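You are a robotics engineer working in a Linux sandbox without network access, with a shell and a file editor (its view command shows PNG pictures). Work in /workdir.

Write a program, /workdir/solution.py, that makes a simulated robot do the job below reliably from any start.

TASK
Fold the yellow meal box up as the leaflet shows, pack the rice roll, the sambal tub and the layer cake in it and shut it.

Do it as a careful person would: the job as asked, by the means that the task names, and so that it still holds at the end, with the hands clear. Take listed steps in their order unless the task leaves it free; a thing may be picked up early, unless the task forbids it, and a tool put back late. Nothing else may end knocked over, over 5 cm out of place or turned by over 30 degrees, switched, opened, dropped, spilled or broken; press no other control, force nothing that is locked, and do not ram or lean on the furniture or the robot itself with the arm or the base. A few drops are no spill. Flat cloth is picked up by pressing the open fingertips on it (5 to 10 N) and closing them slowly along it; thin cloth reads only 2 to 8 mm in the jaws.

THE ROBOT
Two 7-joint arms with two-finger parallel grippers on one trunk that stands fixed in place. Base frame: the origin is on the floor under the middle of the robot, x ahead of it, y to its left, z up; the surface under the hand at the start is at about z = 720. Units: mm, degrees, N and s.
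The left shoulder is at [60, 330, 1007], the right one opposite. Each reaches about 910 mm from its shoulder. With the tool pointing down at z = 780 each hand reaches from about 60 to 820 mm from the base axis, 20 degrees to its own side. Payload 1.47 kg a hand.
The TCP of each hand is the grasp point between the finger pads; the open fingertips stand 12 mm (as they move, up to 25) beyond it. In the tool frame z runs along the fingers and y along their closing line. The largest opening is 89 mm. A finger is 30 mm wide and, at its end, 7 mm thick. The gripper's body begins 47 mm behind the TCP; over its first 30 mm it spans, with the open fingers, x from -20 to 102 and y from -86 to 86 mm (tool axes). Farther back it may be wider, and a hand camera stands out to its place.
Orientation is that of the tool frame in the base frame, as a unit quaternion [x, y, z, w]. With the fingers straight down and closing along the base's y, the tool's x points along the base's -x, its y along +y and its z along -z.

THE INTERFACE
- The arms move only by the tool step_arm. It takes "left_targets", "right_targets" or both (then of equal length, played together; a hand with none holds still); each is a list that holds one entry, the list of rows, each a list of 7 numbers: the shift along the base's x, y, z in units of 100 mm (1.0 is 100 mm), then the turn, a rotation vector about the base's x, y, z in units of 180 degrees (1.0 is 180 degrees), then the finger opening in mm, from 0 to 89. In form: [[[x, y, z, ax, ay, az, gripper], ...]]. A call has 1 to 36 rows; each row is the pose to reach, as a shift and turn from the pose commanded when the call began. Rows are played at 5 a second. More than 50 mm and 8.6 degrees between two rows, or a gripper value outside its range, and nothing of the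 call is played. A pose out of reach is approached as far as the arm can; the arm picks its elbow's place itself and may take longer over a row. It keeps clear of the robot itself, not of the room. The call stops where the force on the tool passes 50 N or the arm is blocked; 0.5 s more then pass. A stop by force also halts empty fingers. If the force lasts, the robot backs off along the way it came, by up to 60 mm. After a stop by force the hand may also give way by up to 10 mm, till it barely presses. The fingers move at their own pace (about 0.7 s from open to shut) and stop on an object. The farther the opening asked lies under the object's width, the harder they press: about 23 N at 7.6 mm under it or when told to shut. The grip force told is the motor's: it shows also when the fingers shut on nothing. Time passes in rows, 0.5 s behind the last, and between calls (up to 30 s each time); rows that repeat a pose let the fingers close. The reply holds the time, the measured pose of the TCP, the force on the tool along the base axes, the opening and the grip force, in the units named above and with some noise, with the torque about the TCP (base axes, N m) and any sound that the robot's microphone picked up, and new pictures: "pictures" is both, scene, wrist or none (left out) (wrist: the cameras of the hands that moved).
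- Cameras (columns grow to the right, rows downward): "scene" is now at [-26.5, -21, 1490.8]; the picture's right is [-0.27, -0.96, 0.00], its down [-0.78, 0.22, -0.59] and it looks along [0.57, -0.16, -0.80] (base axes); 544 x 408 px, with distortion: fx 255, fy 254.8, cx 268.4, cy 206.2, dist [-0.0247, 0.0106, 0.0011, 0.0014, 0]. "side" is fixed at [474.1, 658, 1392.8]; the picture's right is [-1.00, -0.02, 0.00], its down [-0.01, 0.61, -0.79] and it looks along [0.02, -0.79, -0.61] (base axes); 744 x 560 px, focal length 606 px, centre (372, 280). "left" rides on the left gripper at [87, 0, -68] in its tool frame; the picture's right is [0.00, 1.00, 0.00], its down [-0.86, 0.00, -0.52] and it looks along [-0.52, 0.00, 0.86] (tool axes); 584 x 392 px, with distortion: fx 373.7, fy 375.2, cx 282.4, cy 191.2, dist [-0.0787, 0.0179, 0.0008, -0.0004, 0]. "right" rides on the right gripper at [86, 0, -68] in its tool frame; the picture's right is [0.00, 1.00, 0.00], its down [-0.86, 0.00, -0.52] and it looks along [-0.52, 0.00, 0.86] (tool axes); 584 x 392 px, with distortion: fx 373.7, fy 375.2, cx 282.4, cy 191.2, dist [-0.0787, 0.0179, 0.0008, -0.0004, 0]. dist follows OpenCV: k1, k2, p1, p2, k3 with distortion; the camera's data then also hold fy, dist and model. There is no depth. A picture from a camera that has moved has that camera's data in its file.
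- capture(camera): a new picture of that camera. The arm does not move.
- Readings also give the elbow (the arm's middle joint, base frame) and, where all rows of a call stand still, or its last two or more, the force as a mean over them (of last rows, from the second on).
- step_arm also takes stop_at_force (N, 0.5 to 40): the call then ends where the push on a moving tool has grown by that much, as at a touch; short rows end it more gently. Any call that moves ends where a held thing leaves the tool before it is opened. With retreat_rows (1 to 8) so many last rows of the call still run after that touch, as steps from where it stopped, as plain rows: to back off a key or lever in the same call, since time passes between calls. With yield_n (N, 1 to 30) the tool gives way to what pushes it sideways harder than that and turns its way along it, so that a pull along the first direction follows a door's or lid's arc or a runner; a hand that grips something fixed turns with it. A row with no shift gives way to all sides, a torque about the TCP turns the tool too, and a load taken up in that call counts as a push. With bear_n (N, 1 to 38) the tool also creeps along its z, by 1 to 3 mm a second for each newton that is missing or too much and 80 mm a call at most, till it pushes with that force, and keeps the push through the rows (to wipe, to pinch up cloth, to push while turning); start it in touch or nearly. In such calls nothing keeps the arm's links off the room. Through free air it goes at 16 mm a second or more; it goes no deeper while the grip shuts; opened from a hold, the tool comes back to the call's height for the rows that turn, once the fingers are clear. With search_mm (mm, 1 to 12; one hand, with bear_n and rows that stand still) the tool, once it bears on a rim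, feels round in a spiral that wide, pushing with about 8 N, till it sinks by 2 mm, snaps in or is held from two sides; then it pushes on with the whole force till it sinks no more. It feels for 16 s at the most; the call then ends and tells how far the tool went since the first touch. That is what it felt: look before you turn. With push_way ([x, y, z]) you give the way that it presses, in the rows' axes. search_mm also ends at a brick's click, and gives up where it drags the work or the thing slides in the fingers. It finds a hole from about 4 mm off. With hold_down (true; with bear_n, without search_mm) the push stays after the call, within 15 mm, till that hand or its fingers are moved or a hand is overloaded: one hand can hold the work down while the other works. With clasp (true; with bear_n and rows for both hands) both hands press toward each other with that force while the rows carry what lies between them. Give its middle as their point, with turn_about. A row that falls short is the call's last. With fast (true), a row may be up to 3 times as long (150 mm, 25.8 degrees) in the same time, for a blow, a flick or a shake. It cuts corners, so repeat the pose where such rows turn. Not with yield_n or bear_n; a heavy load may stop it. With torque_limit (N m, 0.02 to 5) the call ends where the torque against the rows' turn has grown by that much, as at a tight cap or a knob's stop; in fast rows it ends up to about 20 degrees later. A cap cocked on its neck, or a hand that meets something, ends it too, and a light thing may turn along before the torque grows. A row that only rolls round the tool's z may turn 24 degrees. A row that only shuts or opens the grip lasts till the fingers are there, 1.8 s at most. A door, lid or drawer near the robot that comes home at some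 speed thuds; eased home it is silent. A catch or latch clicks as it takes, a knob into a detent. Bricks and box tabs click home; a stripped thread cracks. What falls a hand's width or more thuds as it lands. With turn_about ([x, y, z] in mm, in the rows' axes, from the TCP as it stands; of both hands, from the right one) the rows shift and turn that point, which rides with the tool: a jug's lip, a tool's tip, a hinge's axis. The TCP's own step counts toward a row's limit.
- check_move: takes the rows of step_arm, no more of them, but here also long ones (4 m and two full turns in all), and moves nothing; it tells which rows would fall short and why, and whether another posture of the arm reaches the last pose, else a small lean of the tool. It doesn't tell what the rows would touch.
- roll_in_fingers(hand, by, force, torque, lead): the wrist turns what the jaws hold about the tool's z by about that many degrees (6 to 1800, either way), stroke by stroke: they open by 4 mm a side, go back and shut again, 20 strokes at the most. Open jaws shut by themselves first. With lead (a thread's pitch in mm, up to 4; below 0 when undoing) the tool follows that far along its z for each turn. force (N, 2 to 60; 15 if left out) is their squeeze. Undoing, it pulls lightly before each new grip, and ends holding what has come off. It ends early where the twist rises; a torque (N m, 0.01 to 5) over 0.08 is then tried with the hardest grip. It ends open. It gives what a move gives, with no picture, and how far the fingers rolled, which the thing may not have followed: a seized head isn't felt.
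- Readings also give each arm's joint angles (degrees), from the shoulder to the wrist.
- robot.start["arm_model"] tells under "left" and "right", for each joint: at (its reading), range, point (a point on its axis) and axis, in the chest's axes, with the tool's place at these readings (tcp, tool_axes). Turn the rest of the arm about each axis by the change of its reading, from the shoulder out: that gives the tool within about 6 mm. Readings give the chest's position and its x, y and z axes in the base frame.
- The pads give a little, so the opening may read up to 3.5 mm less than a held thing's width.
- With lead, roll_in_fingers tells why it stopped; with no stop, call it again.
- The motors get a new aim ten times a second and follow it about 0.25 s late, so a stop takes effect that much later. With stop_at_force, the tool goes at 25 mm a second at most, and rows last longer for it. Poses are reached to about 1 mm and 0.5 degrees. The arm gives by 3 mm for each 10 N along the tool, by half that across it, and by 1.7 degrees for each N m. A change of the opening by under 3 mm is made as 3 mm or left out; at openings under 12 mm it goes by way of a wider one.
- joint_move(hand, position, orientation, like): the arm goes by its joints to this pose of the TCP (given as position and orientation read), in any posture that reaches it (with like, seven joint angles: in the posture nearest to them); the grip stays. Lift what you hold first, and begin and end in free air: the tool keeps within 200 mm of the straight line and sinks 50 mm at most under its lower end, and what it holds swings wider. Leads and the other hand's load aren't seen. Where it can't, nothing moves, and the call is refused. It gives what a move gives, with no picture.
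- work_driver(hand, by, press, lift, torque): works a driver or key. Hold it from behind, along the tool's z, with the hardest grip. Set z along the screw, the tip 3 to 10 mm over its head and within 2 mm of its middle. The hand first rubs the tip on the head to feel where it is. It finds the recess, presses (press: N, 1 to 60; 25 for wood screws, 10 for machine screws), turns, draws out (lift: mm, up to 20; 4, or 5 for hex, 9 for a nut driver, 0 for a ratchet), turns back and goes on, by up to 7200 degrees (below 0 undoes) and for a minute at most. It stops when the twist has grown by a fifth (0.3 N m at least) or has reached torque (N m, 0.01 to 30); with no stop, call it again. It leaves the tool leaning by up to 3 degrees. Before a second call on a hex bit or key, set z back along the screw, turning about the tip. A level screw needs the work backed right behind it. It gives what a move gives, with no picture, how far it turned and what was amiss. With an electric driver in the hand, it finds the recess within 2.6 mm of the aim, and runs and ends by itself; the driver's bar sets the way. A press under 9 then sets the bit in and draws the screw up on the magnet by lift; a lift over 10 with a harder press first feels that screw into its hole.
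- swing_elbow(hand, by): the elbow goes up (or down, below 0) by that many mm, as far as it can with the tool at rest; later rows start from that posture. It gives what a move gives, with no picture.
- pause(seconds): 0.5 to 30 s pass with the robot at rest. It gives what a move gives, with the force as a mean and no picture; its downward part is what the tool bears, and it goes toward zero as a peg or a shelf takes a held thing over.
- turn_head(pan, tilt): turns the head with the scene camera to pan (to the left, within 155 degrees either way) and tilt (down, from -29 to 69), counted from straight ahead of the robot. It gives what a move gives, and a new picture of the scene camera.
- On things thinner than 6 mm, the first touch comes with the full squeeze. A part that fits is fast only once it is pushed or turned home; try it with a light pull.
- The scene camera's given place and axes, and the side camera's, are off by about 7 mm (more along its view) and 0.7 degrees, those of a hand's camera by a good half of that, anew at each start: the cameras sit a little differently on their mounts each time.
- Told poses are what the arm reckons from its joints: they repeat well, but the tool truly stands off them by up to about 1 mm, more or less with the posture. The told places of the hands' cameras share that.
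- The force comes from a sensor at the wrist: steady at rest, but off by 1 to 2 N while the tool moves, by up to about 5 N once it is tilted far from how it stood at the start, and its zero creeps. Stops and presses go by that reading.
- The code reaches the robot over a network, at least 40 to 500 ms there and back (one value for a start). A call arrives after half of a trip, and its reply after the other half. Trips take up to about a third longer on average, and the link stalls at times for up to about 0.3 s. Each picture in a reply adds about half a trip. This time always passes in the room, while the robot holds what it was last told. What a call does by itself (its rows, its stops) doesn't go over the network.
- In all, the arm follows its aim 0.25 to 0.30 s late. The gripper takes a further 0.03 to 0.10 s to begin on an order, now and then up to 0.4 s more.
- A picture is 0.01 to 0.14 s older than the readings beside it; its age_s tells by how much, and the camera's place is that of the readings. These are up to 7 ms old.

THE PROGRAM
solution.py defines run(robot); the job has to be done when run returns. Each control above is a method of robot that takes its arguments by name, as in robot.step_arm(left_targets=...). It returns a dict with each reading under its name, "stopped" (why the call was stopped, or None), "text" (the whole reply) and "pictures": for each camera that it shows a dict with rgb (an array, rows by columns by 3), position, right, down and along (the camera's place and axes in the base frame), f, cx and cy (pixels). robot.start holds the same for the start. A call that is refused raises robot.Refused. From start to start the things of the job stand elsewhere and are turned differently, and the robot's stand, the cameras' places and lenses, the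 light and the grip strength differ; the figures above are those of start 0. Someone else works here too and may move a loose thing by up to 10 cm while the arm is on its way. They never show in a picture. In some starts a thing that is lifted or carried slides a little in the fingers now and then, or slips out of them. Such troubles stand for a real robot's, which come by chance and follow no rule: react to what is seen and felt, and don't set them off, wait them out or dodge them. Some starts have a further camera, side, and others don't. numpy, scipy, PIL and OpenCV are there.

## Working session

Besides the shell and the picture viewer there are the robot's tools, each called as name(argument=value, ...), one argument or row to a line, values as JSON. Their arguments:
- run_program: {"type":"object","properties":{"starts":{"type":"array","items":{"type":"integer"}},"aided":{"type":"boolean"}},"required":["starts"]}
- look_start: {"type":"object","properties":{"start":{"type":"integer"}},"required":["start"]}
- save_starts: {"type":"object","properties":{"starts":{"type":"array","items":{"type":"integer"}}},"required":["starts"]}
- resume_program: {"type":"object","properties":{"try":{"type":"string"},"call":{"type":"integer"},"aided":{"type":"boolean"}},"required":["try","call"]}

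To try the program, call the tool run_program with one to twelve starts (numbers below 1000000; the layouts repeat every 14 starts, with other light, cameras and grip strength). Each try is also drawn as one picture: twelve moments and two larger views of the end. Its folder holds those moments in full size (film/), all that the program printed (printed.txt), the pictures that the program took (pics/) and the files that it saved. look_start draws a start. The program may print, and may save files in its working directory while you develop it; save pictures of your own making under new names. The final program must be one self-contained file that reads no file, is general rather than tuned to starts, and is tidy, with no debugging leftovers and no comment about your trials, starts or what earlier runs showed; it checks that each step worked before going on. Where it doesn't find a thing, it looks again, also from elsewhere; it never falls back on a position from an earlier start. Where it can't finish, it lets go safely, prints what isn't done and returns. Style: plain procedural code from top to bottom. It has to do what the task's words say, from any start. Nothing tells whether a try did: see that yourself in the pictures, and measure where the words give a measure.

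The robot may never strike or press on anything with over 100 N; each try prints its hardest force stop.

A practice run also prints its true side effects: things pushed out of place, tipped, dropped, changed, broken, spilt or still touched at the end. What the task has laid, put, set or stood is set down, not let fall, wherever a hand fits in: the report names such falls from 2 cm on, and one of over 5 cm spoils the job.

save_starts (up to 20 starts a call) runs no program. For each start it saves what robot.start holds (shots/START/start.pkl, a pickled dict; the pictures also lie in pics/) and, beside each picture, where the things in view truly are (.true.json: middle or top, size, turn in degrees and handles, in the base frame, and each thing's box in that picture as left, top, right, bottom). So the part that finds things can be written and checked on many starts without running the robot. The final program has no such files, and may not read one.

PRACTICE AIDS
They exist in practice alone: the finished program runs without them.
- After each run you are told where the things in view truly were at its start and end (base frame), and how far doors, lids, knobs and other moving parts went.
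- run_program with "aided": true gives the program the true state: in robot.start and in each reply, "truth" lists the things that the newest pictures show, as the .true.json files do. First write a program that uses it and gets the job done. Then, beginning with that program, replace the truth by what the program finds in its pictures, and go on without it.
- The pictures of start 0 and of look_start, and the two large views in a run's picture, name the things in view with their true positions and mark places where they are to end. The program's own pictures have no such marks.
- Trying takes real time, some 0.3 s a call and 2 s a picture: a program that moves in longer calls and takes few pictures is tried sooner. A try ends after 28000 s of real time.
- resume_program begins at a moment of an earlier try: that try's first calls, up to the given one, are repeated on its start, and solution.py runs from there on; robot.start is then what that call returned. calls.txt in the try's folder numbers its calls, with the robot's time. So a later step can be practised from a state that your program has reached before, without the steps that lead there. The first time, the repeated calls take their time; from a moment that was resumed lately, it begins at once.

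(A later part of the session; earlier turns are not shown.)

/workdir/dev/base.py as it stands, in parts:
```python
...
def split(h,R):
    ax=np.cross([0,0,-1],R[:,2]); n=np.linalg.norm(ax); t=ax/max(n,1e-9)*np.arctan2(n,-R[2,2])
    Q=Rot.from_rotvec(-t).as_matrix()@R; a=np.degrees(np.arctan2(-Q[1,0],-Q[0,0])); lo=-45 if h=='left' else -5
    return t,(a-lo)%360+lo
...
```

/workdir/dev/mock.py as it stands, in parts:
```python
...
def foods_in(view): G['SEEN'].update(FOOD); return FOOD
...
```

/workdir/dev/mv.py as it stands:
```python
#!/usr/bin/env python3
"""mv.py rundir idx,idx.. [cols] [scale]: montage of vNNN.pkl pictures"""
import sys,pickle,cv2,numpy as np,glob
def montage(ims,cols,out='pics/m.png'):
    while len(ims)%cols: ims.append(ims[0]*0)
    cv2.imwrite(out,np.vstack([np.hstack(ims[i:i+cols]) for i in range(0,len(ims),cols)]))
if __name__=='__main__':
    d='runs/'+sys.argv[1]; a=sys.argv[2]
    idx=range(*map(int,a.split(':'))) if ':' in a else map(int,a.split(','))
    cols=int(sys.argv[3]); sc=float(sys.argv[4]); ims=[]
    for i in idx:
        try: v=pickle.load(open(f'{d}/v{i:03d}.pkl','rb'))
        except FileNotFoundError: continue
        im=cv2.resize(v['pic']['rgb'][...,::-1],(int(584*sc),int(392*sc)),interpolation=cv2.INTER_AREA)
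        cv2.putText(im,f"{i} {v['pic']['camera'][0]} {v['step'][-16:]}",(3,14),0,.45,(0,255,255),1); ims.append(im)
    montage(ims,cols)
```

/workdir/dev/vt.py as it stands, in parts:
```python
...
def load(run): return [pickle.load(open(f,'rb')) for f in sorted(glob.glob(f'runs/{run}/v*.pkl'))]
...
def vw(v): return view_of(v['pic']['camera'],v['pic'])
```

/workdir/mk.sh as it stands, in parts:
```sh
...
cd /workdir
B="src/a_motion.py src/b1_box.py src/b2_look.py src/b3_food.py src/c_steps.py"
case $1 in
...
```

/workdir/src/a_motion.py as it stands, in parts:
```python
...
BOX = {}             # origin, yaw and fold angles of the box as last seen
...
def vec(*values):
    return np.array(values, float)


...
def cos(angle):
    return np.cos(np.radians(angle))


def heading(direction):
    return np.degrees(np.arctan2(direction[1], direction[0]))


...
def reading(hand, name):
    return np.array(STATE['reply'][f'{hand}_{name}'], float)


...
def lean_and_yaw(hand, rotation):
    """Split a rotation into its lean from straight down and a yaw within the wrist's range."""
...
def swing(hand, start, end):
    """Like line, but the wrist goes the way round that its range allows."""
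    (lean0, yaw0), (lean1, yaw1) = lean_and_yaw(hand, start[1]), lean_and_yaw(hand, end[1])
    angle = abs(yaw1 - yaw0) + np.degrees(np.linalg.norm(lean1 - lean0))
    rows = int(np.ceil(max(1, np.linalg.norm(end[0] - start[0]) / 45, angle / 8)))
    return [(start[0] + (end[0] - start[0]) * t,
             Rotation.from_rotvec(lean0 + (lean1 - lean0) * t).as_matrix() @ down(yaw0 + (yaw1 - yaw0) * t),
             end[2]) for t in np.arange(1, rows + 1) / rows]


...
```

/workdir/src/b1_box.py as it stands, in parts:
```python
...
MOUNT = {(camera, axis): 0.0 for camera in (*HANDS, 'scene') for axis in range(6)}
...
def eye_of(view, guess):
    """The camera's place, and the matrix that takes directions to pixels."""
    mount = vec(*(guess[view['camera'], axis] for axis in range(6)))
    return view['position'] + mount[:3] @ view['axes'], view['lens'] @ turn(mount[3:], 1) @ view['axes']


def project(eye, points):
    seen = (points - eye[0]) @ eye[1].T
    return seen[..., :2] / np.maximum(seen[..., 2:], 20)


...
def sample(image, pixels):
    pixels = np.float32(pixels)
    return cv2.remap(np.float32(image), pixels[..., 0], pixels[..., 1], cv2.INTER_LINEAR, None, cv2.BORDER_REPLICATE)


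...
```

View /workdir/runs/058_start23/film.png

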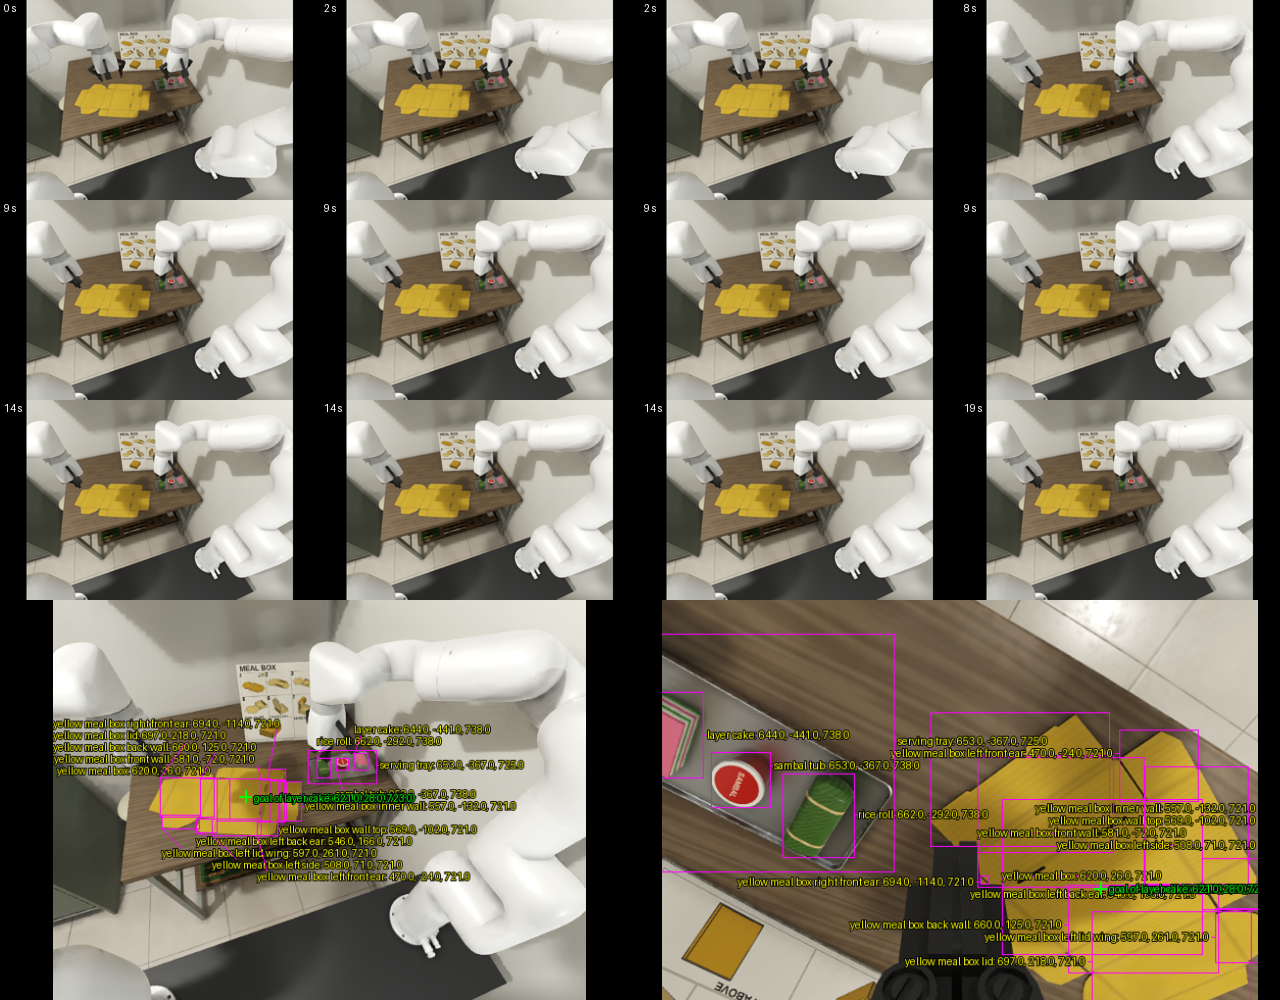

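```bash
cd /workdir; python3 - <<'E'
s=open('src/a_motion.py').read()
s=s.replace('''    (lean0, yaw0), (lean1, yaw1) = lean_and_yaw(hand, start[1]), lean_and_yaw(hand, end[1])
''','''    (lean0, yaw0), (lean1, yaw1) = lean_and_yaw(hand, start[1]), lean_and_yaw(hand, end[1])
    side = 1 if hand == 'left' else -1
    wound = 180 + heading(start[0] - (60, 330 * side, 0)) + side * reading(hand, 'joint angles')[6]
    yaw0 += 360 * round((wound - yaw0) / 360)
''')
open('src/a_motion.py','w').write(s)
E
cat > dev/mg.py <<'E'
import glob,re,sys,pickle,numpy as np
for d in sys.argv[1:]:
    step={}; cur='begin'
    for l in open(d+'/trace.txt'):
        if l.startswith('=='): cur=l[3:].strip()[-9:]
        else: step[int(l.split()[0])]=cur
    y0=pickle.load(open(sorted(glob.glob(d+'/state*.pkl'))[0],'rb'))[4].get('first y',0)
    Q=[(int(l.split()[0]),[np.array(eval(x)) for x in re.findall(r'\[.*?\]',l)]) for l in open(d+'/q.txt')]
    e=min(Q,key=lambda q:q[1][3][1]); out=f"{d[5:]} elbow-wall {e[1][3][1]-(y0-510):.0f} {step.get(e[0])}"
    for h,i in (('L',0),('R',2)):
        m=min(Q,key=lambda q:q[1][i][3]); out+=f" | {h} reach {657*(1-np.cos(np.radians(m[1][i][3]-22.6)/2)):.0f} {step.get(m[0])}"
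        out+=' j7:'+','.join(sorted({step.get(n,'') for n,a in Q if abs(a[i][6])>172}))
    print(out)
E
python3 dev/mg.py runs/055_start{10,3,6,8} runs/058_start{16,19,27}; grep -n -B6 -A3 "touch\|force" runs/058_start16/trace.txt | sed 's/Ls=.*box=/box=/; s/ l\[[^r]*r\[/ r[/' | tail -11 | cut -c1-220; grep -h "pack\|rice\|tub\|cake" runs/058_*/looks.txt
```

```text
055_start10 elbow-wall 160 back wall | L reach 20 ight wing j7:e cameras,ight wing,left side,left wing | R reach 12 ight side j7: the flap,back wall,begin,the blank
055_start3 elbow-wall 163 e cameras | L reach 20 ight wing j7:e cameras,ight side,ight wing,left side,left wing,ront ears | R reach 12 ight side j7: the flap,back wall
055_start6 elbow-wall 157 the blank | L reach 15 ight wing j7:e cameras,left side,left wing | R reach 9 ight side j7: the flap,back wall
055_start8 elbow-wall 291 ayer cake | L reach 19 ight wing j7:e cameras,ight side,ight wing,left side,left wing,ront ears | R reach 13 ight side j7: the flap,back wall
058_start16 elbow-wall 259 ayer cake | L reach 38 ight wing j7:e cameras,ight side,ight wing,left side,left wing,ront ears | R reach 24 ight side j7: the flap,back wall
058_start19 elbow-wall 112 back wall | L reach 38 ight wing j7:e cameras,ight side,ight wing,left side,left wing,ront ears | R reach 23 ight side j7: the flap,back wall
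058_start27 elbow-wall 276 rice roll | L reach 31 ight wing j7:e cameras,ight wing,left side,left wing | R reach 43 ight side j7: the flap,back wall
--
312-350 749s lift_hands<pack r[-2,-16,188]F[0,0,0]g88/0 box=[-3, 0, 1],-0.7,0  
313-351 751s travel<pack r[-2,-16,188]F[0,1,0]g88/0 box=[-3, 0, 1],-0.7,0  
314-352 757s travel<find_food r[76,-177,277]F[0,0,0]g88/0 box=[-3, 0, 1],-0.7,0  
315-354 760s travel<pick_up r[187,-345,107]F[0,1,0]g60/0 box=[-3, 0, 1],-0.7,0  
316-356 762s travel<pick_up r[186,-345,72]F[0,1,0]g60/0 box=[-3, 0, 1],-0.7,0  
317-357 762s pick_up<pack r[186,-345,48]F[0,0,0]g60/0 box=[-3, 0, 1],-0.7,0  
318:358 764s pick_up<pack r[185,-345,33]F[0,0,0]g60/0 box=[-3, 0, 1],-0.7,0  stopped in row 3 (right hand): the force on the tool changed by as much as was asked; the 
319-359 765s grip<let_go r[185,-345,35]F[0,0,0]g69/0 box=[-3, 0, 1],-0.7,0  
320-360 767s lift_hands<let_go r[185,-345,180]F[1,0,0]g69/0 box=[-3, 0, 1],-0.7,0  
321-== pack the layer cake
v48  the rice roll sup93/315 sh0 e0.9,-0.7,0.4 B=25(25) 0.5s
v49  the rice roll sup88/139 sh2 e3.1,-0.3,0.7 0.1s
v52 the sambal tub sup90/315 sh2 e1.1,-0.5,0.4 B=25(25) 0.5s
v53 the sambal tub sup87/139 sh2 e2.9,-0.3,0.7 0.3s
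v59 the layer cake sup93/311 sh8 e1.0,0.3,0.3 B=24(25) 0.5s
v60 the layer cake sup84/139 sh2 e3.0,0.0,0.7 0.4s
v48  the rice roll sup95/265 sh1 e1.4,-0.7,0.1 B=26(26) 0.6s
v49  the rice roll sup87/138 sh1 e2.2,-1.5,0.0 0.1s
v55 the sambal tub sup95/267 sh1 e1.4,-0.8,0.1 B=26(26) 0.5s
v56 the sambal tub sup86/138 sh1 e2.1,-1.0,0.1 0.1s
v59 the layer cake sup95/265 sh1 e1.2,-0.6,0.1 B=26(26) 0.6s
v60 the layer cake sup86/138 sh1 e1.9,-1.4,0.1 0.1s
v50  the rice roll sup89/275 sh1 e-0.5,-0.6,0.1 B=26(26) 0.6s
v51  the rice roll sup92/140 sh0 e-0.7,-0.5,0.1 0.1s
v54 the sambal tub sup89/275 sh0 e-0.4,-0.7,0.1 B=26(26) 0.5s
v55 the sambal tub sup92/140 sh1 e-0.8,-0.2,0.1 0.1s
v58 the layer cake sup93/275 sh1 e-0.5,-0.7,0.1 B=26(26) 0.5s
v59 the layer cake sup94/140 sh0 e-0.8,-0.5,0.1 0.1s
```

```bash
cd /workdir; cat > dev/ff.py <<'E'
exec(open('dev/vt.py').read())
for r in sys.argv[1].split(','):
  for i,v in enumerate(load(r)):
    if not v['step'].startswith('pack') or v['pic']['camera']!='right': continue
    name=v['step'][9:]; BOX.update(v['box']); MOUNT.update(v['mount']); f=foods_in(vw(v)); t=v['truth'].get(name)
    if name in f: 
        d=f[name][0][:2]-t['centre'][:2]; print(r[4:],i+1,name[:4],np.round(d,1),round((f[name][1]-t['yaw']+90)%180-90) if 'tub' not in name else '',end=' | ')
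    else: print(r[4:],i+1,name[:4],'-',end=' | ')
  print()
E
python3 dev/ff.py 058_start16,058_start19,058_start27 | sed 's/start[0-9]* //g'; sed -n '358,366p' runs/058_start16/calls.txt; grep -A9 "^36[0-9] .*find_food" runs/058_start16/trace.txt | sed 's/Ls=.*box=/box=/; s/ l\[[^r]*r\[/ r[/' | cut -c1-120;  python3 dev/mv.py 058_start16 53:55 2 1
```

```text
46 rice [0.2 0.5] 1 | 47 rice [-1.2  3.3] 1 | 49 rice [1.6 3.2] 2 | 50 samb [ 0.9 -1.1]  | 51 samb [-1.1  0.4]  | 53 samb [1.3 0.6]  | 54 laye [ 0.8 -1.1] 1 | 55 laye [-1.2 -1.6] 1 | 57 laye [ 0.9 -0.2] -1 | 58 laye [-0.9 -0.6] 0 | 60 laye [2.3 1.7] 0 | 
46 rice [ 1.  -1.5] 0 | 47 rice [ 0.4 -1.8] 0 | 49 rice [0.5 4.1] 2 | 50 samb [ 0.9 -1.9]  | 51 samb - | 52 samb - | 53 samb - | 54 samb [ 0.9 -1. ]  | 56 samb [ 1.3 -1. ]  | 57 laye [ 1.2 -2.4] 0 | 58 laye [ 1.6 -0.5] 0 | 60 laye [2.4 1.1] 0 | 
48 rice [-1.7  5.8] 0 | 49 rice [-0.2  0.9] -1 | 51 rice [-1.9  4.5] 0 | 52 samb [-2.4 -0. ]  | 53 samb [-1.4 -0.2]  | 55 samb [-1.5  1.2]  | 56 laye [-2.1  0. ] -1 | 57 laye [0.4 0.4] 0 | 59 laye [-0.8  1.7] 0 | 
358 764.1 s step_arm
359 765.3 s step_arm
360 766.9 s step_arm
361 767.1 s capture
362 768.4 s step_arm
363 769.8 s step_arm
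364 772.0 s step_arm
365 772.3 s capture
366 775.3 s step_arm
364 772s travel<find_food r[84,-182,278]F[0,0,0]g88/0 box=[6, -6, 1],-1.0,0  
366 775s travel<pick_up r[140,-345,109]F[0,0,0]g60/0 box=[6, -6, 1],-1.0,0  
368 777s travel<pick_up r[139,-344,74]F[0,1,0]g60/0 box=[6, -6, 1],-1.0,0  
369 778s pick_up<pack r[138,-345,49]F[0,0,0]g60/0 box=[6, -6, 1],-1.0,0  
370 780s pick_up<pack r[139,-345,14]F[0,0,0]g60/0 box=[6, -6, 1],-1.0,0  
371 782s grip<pick_up r[139,-345,12]F[0,0,0]g41/0 box=[6, -6, 1],-1.0,0  
372 784s grip<pick_up r[139,-345,11]F[0,1,2]g32/3 box=[6, -6, 1],-1.0,0  
373 785s pause<pick_up r[139,-345,11]F[1,1,3]g32/3 box=[6, -6, 1],-1.0,0  
374 786s put_in<pack r[138,-345,30]F[0,0,-1]g32/4 box=[6, -6, 1],-1.0,0  
375 793s travel<put_in r[33,-190,82]F[0,0,-1]g32/3 box=[6, -6, 1],-1.0,0  
```

View /workdir/pics/m.png

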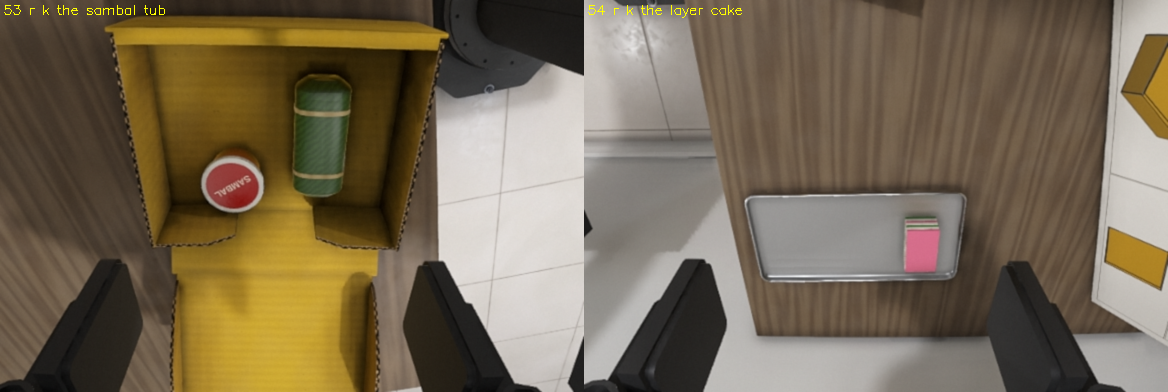

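```bash
cd /workdir; python3 dev/mv.py 058_start19 51:54 2 1; python3 - <<'E'
import pickle,numpy as np
for n in (51,54):
    v=pickle.load(open(f'/workdir/runs/058_start19/v0{n}.pkl','rb')); print(v['truth']['sambal tub'])
E
```

```text
{'name': 'sambal tub', 'centre': [603.0, -317.0, 738.0], 'size': [47.0, 47.0, 28.0], 'yaw': -116.0, 'tilt': 0, 'foot_top_z': [724.0, 752.0]}
{'name': 'sambal tub', 'centre': [603.0, -317.0, 738.0], 'size': [47.0, 47.0, 28.0], 'yaw': -116.0, 'tilt': 0, 'foot_top_z': [724.0, 752.0]}
```

View /workdir/pics/m.png

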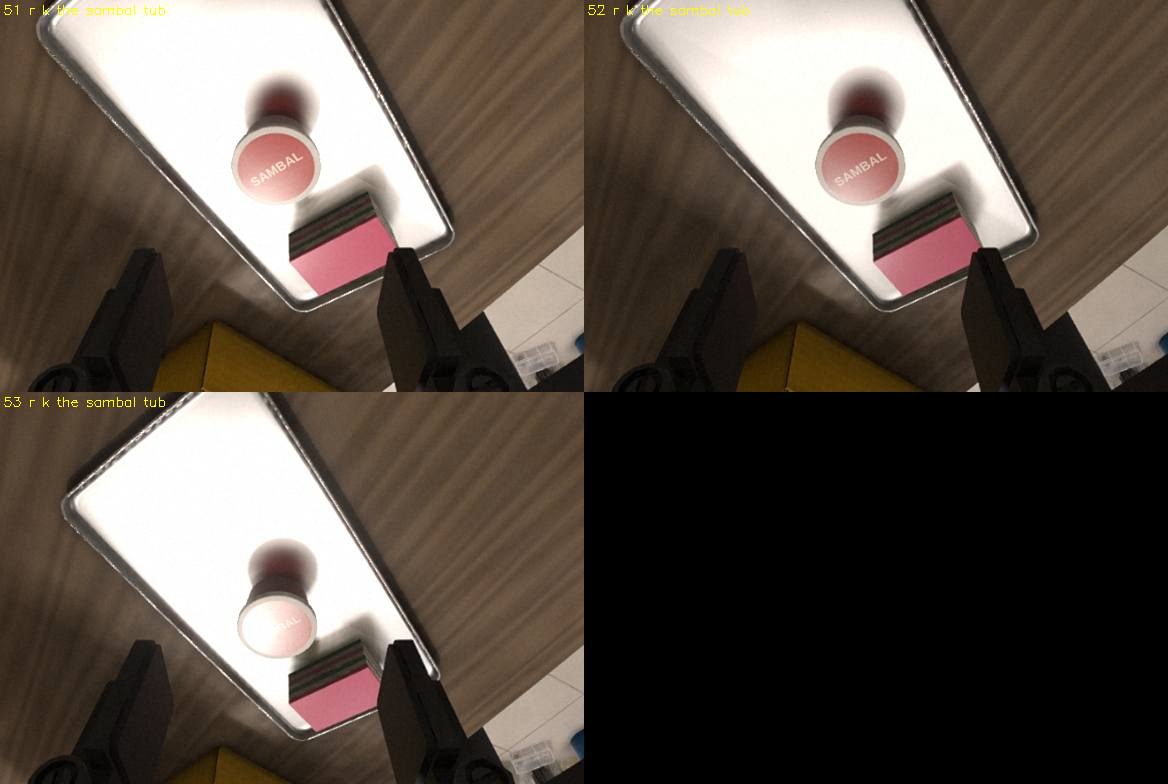

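```bash
cd /workdir; cat > dev/fs.py <<'E'
exec(open('dev/vt.py').read())
S={'sambal tub':[], 'layer cake':[], 'rice roll':[]}
for d in sorted(glob.glob('runs/05[1358]_*')):
  row={k:[] for k in S}
  for i,v in enumerate(load(d[5:])):
    if not v['step'].startswith('pack') or v['pic']['camera']!='right': continue
    view=vw(v); BOX.update(v['box']); MOUNT.update(v.get('mount',{})); eye=eye_of(view,MOUNT)
    for n in S:
        t=v['truth'].get(n)
        if not t: continue
        P=vec(*t['centre'])+vec(*((x,y,14) for x in(-10,0,10) for y in(-10,0,10))); px=project(eye,P)
        if not((px>5)&(px<(578,386))).all(): continue
        c=np.median(sample(view['rgb'],px[:,None])[:,0],0)
        if c.max()<65: continue
        row[n].append(c)
  s=d[5:]
  for n in S:
    if not row[n]: continue
    c=np.array(row[n]); r,g,b=c.T
    if n=='rice roll': q=g/r; s+=f" | rice g/r {np.percentile(q,10):.2f}..{q.max():.2f}"
    else: m=r>1.05*g; q=((b-g)/np.maximum(r-g,1))[m&(b>.7*g)]; s+=f" | {n[:4]} r/g {(r/g)[m].min():.2f}..{(r/g).max():.2f} tone {q.min():.2f}..{q.max():.2f}"
  print(s)
E
python3 dev/fs.py
```

```text
051_start1 | samb r/g 1.99..4.50 tone -0.07..-0.05 | laye r/g 1.93..2.00 tone 0.21..0.23 | rice g/r 1.15..1.37
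051_start11 | samb r/g 3.30..4.05 tone -0.05..-0.05 | laye r/g 1.76..1.87 tone 0.27..0.29 | rice g/r 1.18..1.46
051_start13 | samb r/g 2.54..4.74 tone -0.04..-0.01 | laye r/g 1.93..1.98 tone 0.30..0.31 | rice g/r 1.27..1.53
051_start4 | samb r/g 3.32..3.83 tone -0.11..-0.05 | laye r/g 2.03..2.16 tone 0.16..0.18 | rice g/r 1.16..1.37
051_start7 | samb r/g 1.11..3.42 tone -0.18..-0.05 | laye r/g 1.92..2.00 tone 0.20..0.22 | rice g/r 1.15..1.39
051_start8 | samb r/g 3.12..3.63 tone -0.08..-0.07 | laye r/g 2.05..2.05 tone 0.16..0.16 | rice g/r 1.30..1.35
053_start12 | samb r/g 2.76..3.92 tone -0.07..-0.04 | laye r/g 1.96..2.04 tone 0.19..0.23 | rice g/r 1.10..1.44
053_start2
053_start5
053_start9
055_start10 | samb r/g 1.76..3.57 tone -0.17..-0.07 | laye r/g 2.05..2.10 tone 0.12..0.17 | rice g/r 1.09..1.38
055_start13 | samb r/g 2.61..3.75 tone -0.04..-0.01 | laye r/g 1.88..1.98 tone 0.29..0.31 | rice g/r 1.13..1.46
055_start2
055_start3 | samb r/g 1.83..3.52 tone -0.07..-0.05 | laye r/g 1.94..2.16 tone 0.16..0.24 | rice g/r 1.12..1.39
055_start6 | samb r/g 2.38..6.01 tone -0.10..-0.07 | laye r/g 1.68..2.01 tone 0.11..0.18 | rice g/r 1.11..1.40
055_start8 | samb r/g 2.48..3.66 tone -0.09..-0.07 | laye r/g 2.02..2.11 tone 0.13..0.17 | rice g/r 1.05..1.33
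055_start9
058_start16 | samb r/g 2.44..3.52 tone -0.04..-0.03 | laye r/g 1.93..1.99 tone 0.24..0.28 | rice g/r 1.20..1.46
058_start19 | samb r/g 1.40..3.79 tone -0.14..-0.05 | laye r/g 1.73..2.12 tone 0.13..0.17 | rice g/r 1.17..1.38
058_start23
058_start27 | samb r/g 2.26..3.40 tone -0.09..-0.06 | laye r/g 1.93..1.97 tone 0.17..0.21 | rice g/r 1.14..1.46
```

```bash
cd /workdir; wc -l src/*.py; cat mk.sh; cat src/a_motion.py
```

```text
  296 src/a_motion.py
  243 src/b1_box.py
   87 src/b2_look.py
   61 src/b3_food.py
  537 src/c_steps.py
   51 src/d_aid.py
 1275 total
#!/bin/sh
# mk.sh aid|final [extra.py]
cd /workdir
B="src/a_motion.py src/b1_box.py src/b2_look.py src/b3_food.py src/c_steps.py"
case $1 in
aid) cat $B src/d_aid.py $2 > solution.py;;
final) cat $B > solution.py;;
esac
python3 -c "import ast;ast.parse(open('solution.py').read())"
"""Fold the meal box, pack the rice roll, the sambal tub and the layer cake in it, and shut it.

Box frame: origin on the table under the middle of the base, X across the sides, Y toward the lid.
A pose is (position, rotation matrix, opening) of a TCP in the base frame. Units: mm, degrees, N, s.
Card springs back to about 0.6 of the angle it was held at, so folds are overbent and then measured.
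"""
import re
from contextlib import suppress

import cv2
import numpy as np
from scipy.spatial.transform import Rotation

HANDS = ('left', 'right')
DOWN = np.diag([-1.0, 1.0, -1.0])
UP = np.array([0.0, 0.0, 1.0])
HOVER = 130          # height of the fingertips between jobs and for looking
NARROW = -15         # tool x of the narrow side of the fingers that faces away from the camera
FINGER = 6.5         # thickness of a finger
CARD = 3.0           # thickness of the card
# Give of the joints (rad per N mm) and of the tool (mm per N along and across it, rad per N mm).
JOINT_GIVE = np.array([0.37, 1.05, 2.1, 0.8, 0.5, 4.0, 28.0]) * 1e-6
GIVE_ALONG, GIVE_ACROSS, GIVE_TWIST = 0.27, 0.137, 18e-6

STATE = {}           # robot, last reply, clicks heard, the hand that holds the box down
AIM = {}             # the pose last commanded to each hand
BOX = {}             # origin, yaw and fold angles of the box as last seen


class Trouble(Exception):
    """A step did not work."""


class Slipped(Trouble):
    """A thing left the fingers."""


# ---------------------------------------------------------------- geometry

def vec(*values):
    return np.array(values, float)


def sin(angle):
    return np.sin(np.radians(angle))


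def cos(angle):
    return np.cos(np.radians(angle))


def heading(direction):
    return np.degrees(np.arctan2(direction[1], direction[0]))


def turn(axis, angle):
    return Rotation.from_rotvec(vec(*axis) * np.radians(angle)).as_matrix()


def down(yaw, lean=0):
    """Fingers down, the camera toward -X at yaw 0; the wrist leans toward -Y by lean."""
    return turn((1, 0, 0), lean) @ turn(UP, yaw) @ DOWN


def box_axes():
    return turn(UP, BOX['yaw'])


def finger_reach(opening):
    """How far the fingertips stand beyond the TCP; they ride on 55 mm links."""
    return np.sqrt(55 ** 2 - (opening / 2 - 9) ** 2) - 30.04


def tip_pose(point, rotation, opening=0, x=0, y=0):
    """The pose that puts the point (x, y) of the fingertips' plane at a point of the box frame."""
    rotation = box_axes() @ rotation
    place = BOX['origin'] + box_axes() @ vec(*point)
    return place - rotation @ vec(x, y, finger_reach(opening)), rotation, opening


# ---------------------------------------------------------------- moving

def note(reply):
    STATE['reply'] = reply
    for line in reply['text'].splitlines():
        if 'heard' in line:
            STATE['clicks'] += line.count('click')
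    return reply


def reading(hand, name):
    return np.array(STATE['reply'][f'{hand}_{name}'], float)


def measured(hand):
    return reading(hand, 'position'), Rotation.from_quat(reading(hand, 'orientation')).as_matrix()


def tip_height(hand):
    position, rotation = measured(hand)
    return (position + rotation[:, 2] * finger_reach(reading(hand, 'grip_width')))[2] - BOX['origin'][2]


def pause(seconds):
    note(STATE['robot'].pause(seconds=seconds))


def line(start, end, mm=40, rows=1):
    spin = Rotation.from_matrix(end[1] @ start[1].T).as_rotvec()
    shift = end[0] - start[0]
    rows = int(np.ceil(max(rows, np.linalg.norm(shift) / mm, np.degrees(np.linalg.norm(spin)) / 8)))
    return [(start[0] + shift * t, Rotation.from_rotvec(spin * t).as_matrix() @ start[1], end[2])
            for t in np.arange(1, rows + 1) / rows]


def polyline(hand, way, mm):
    return [pose for start, end in zip([AIM[hand], *way], way) for pose in line(start, end, mm)]


def padded(paths):
    count = max(map(len, paths.values()))
    return {hand: path + path[-1:] * (count - len(path)) for hand, path in paths.items()}


def row(hand, pose):
    spin = Rotation.from_matrix(pose[1] @ AIM[hand][1].T).as_rotvec()
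    return [float(value) for value in (*(pose[0] - AIM[hand][0]) / 100, *spin / np.pi, pose[2])]


def play(paths, **options):
    """Play lists of poses for one or both hands; tells whether a touch that was asked for ended it."""
    while paths := {hand: path for hand, path in paths.items() if path}:
        paths = padded(paths)
        targets = {f'{hand}_targets': [[row(hand, pose) for pose in path[:36]]] for hand, path in paths.items()}
        reply = note(STATE['robot'].step_arm(**targets, **options))
        AIM.update({hand: path[:36][-1] for hand, path in paths.items()})
        why = reply['stopped'] or ('a pose is out of reach' if 'out of reach' in reply['text'] else '')
        if not why:
            paths = {hand: path[36:] for hand, path in paths.items()}
            continue
        # A stop leaves the hands commanded to where they are, so a pressing hand has eased off.
        wanted = dict(AIM)
        for hand in HANDS if reply['stopped'] else paths:
            AIM[hand] = (*measured(hand), AIM[hand][2])
        if 'held thing left' not in why:
            if 'stop_at_force' in options and reply['stopped']:
                return True
            raise Trouble(why)
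        if STATE['carrying']:
            raise Slipped('it slipped out of the fingers')
        done = int(re.search(r'row (\d+)', why)[1]) - 1
        rest = {hand: paths[hand][done:] if hand in paths else [wanted[hand]] for hand in HANDS}
        back = padded({hand: line(AIM[hand], path[0], rows=4) for hand, path in rest.items()})
        paths = {hand: back[hand] + rest[hand][1:] for hand in HANDS}
    return False


def go(hand, *way, mm=40, **options):
    return play({hand: polyline(hand, way, mm)}, **options)


def go_both(left, right, mm=40):
    play({'left': polyline('left', left, mm), 'right': polyline('right', right, mm)})


def raised(pose, by):
    return pose[0] + UP * by, pose[1], pose[2]


def grip(hand, opening):
    go(hand, (*AIM[hand][:2], opening))


def lean_and_yaw(hand, rotation):
    """Split a rotation into its lean from straight down and a yaw within the wrist's range."""
    axis = np.cross(-UP, rotation[:, 2])
    size = np.linalg.norm(axis)
    lean = axis / max(size, 1e-9) * np.arctan2(size, -rotation[2, 2])
    lowest = -45 if hand == 'left' else -5
    yaw = heading(-Rotation.from_rotvec(-lean).apply(rotation[:, 0]))
    return lean, (yaw - lowest) % 360 + lowest


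def swing(hand, start, end):
    """Like line, but the wrist goes the way round that its range allows."""
    (lean0, yaw0), (lean1, yaw1) = lean_and_yaw(hand, start[1]), lean_and_yaw(hand, end[1])
    side = 1 if hand == 'left' else -1
    wound = 180 + heading(start[0] - (60, 330 * side, 0)) + side * reading(hand, 'joint angles')[6]
    yaw0 += 360 * round((wound - yaw0) / 360)
    angle = abs(yaw1 - yaw0) + np.degrees(np.linalg.norm(lean1 - lean0))
    rows = int(np.ceil(max(1, np.linalg.norm(end[0] - start[0]) / 45, angle / 8)))
    return [(start[0] + (end[0] - start[0]) * t,
             Rotation.from_rotvec(lean0 + (lean1 - lean0) * t).as_matrix() @ down(yaw0 + (yaw1 - yaw0) * t),
             end[2]) for t in np.arange(1, rows + 1) / rows]


def keep_elbow_up(hand):
    joints = reading(hand, 'joint angles')
    if abs(joints[1]) > 15 and abs(joints[2]) > 15:
        with suppress(STATE['robot'].Refused):
            note(STATE['robot'].swing_elbow(hand=hand, by=150))


def unwind(hand):
    """Turn back a shoulder that has wound itself half round, where it would soon meet its end stop."""
    joints, (position, rotation, _) = reading(hand, 'joint angles'), AIM[hand]
    if abs(joints[2]) > 90 and abs(joints[1]) > 10:
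        like = vec((joints[0] + joints[2] + 180) % 360 - 180, -joints[1], 0, joints[3], 0, 60, joints[6])
        with suppress(STATE['robot'].Refused):
            note(STATE['robot'].joint_move(hand=hand, position=position.tolist(), like=like.tolist(),
                                           orientation=Rotation.from_matrix(rotation).as_quat().tolist()))


def travel(height=115, **goals):
    """Take hands to poses: up to a TCP height over the table, across and down."""
    level = BOX['origin'][2] + height
    paths = {}
    for hand, goal in goals.items():
        start, end = (raised(pose, max(0, level - pose[0][2])) for pose in (AIM[hand], goal))
        across = swing(hand, start, end)
        wait = int(abs(goal[2] - start[2]) / 20 + 3) - len(across) if abs(goal[2] - start[2]) > 10 else 0
        paths[hand] = line(AIM[hand], start) + across + [end] * wait + line(end, goal)
    play(paths)
    for hand in goals:
        keep_elbow_up(hand)


def take_places(left, right):
    """Take both hands to poses in the air. They part first, and turn only while they are well apart."""
    middle = (left[0][1] + right[0][1]) / 2

    def apart(pose, side):
        position, rotation, opening = pose
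        return position + vec(0, side * max(0, 165 - side * (position[1] - middle)), 0), rotation, opening

    lift_hands()
    go_both([apart(AIM['left'], 1)], [apart(AIM['right'], -1)])
    travel(left=apart(left, 1), right=apart(right, -1))
    for hand in HANDS:
        unwind(hand)
    go_both([left] * 2, [right] * 2)


def hover(x, y, yaw, opening=89, height=HOVER):
    return tip_pose((x, y, height), down(yaw), opening)


def jacobian(hand):
    model = STATE['robot'].start['arm_model'][hand]
    rotation, shift, joints = np.eye(3), np.zeros(3), []
    for zero, point, axis, angle in zip(model['at'], model['point'], model['axis'], reading(hand, 'joint angles')):
        point, axis = rotation @ point + shift, rotation @ axis
        joints.append((point, axis))
        step = turn(axis, angle - zero)
        rotation, shift = step @ rotation, step @ (shift - point) + point
    tcp = rotation @ model['tcp'] + shift
    return np.array([[*np.cross(axis, tcp - point), *axis] for point, axis in joints]).T


def pushing(hand, pose, force, x=0, y=0):
    """The aim that ends at pose while the fingertips' point (x, y) pushes with a force in the box frame."""
    position, rotation, opening = pose
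    load, along, arm = -box_axes() @ vec(*force), rotation[:, 2], jacobian(hand)
    torque = np.cross(rotation @ vec(x, y, finger_reach(opening)), load)
    give = arm @ (JOINT_GIVE * (arm.T @ np.r_[load, torque]))
    give += np.r_[GIVE_ACROSS * load + (GIVE_ALONG - GIVE_ACROSS) * along * (along @ load), GIVE_TWIST * torque]
    return position - give[:3], Rotation.from_rotvec(-give[3:]).as_matrix() @ rotation, opening


def holding(sideways=(0, 0, 0)):
    """The aim of the hand that holds the box down, while it also pushes sideways."""
    hand, pose, force, corner = STATE['holder']
    return pushing(hand, pose, vec(*sideways) - UP * force, *corner)


def press(hand, point, yaw, force, lean=0):
    """Press the shut fingers on a point of the box and keep them there."""
    rotation = down(yaw, lean)
    corner = vec(-15, -5) * np.sign(np.round(rotation[2, :2], 2))
    pose = tip_pose(point, rotation, 0, *corner)
    travel(height=HOVER + 20, **{hand: raised(pose, 8)})
    STATE['holder'] = hand, pose, force, corner
    go(hand, holding(), holding(), mm=5)
    if reading(hand, 'ft_force')[2] < force / 2:
        raise Trouble('the holding hand feels no box under it')


def lift_hands():
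    """Take both hands straight up, well over the box, easing off a press first."""
    level = max(BOX['origin'][2] + HOVER + 20, np.concatenate(panel_outlines(belief()))[:, 2].max() + 65)
    if STATE['holder']:
        hand, pose = STATE['holder'][:2]
        STATE['holder'] = None
        go(hand, raised(pose, 10), mm=8)
    go_both(*([raised(AIM[hand], max(0, level - AIM[hand][0][2]))] for hand in HANDS))
```

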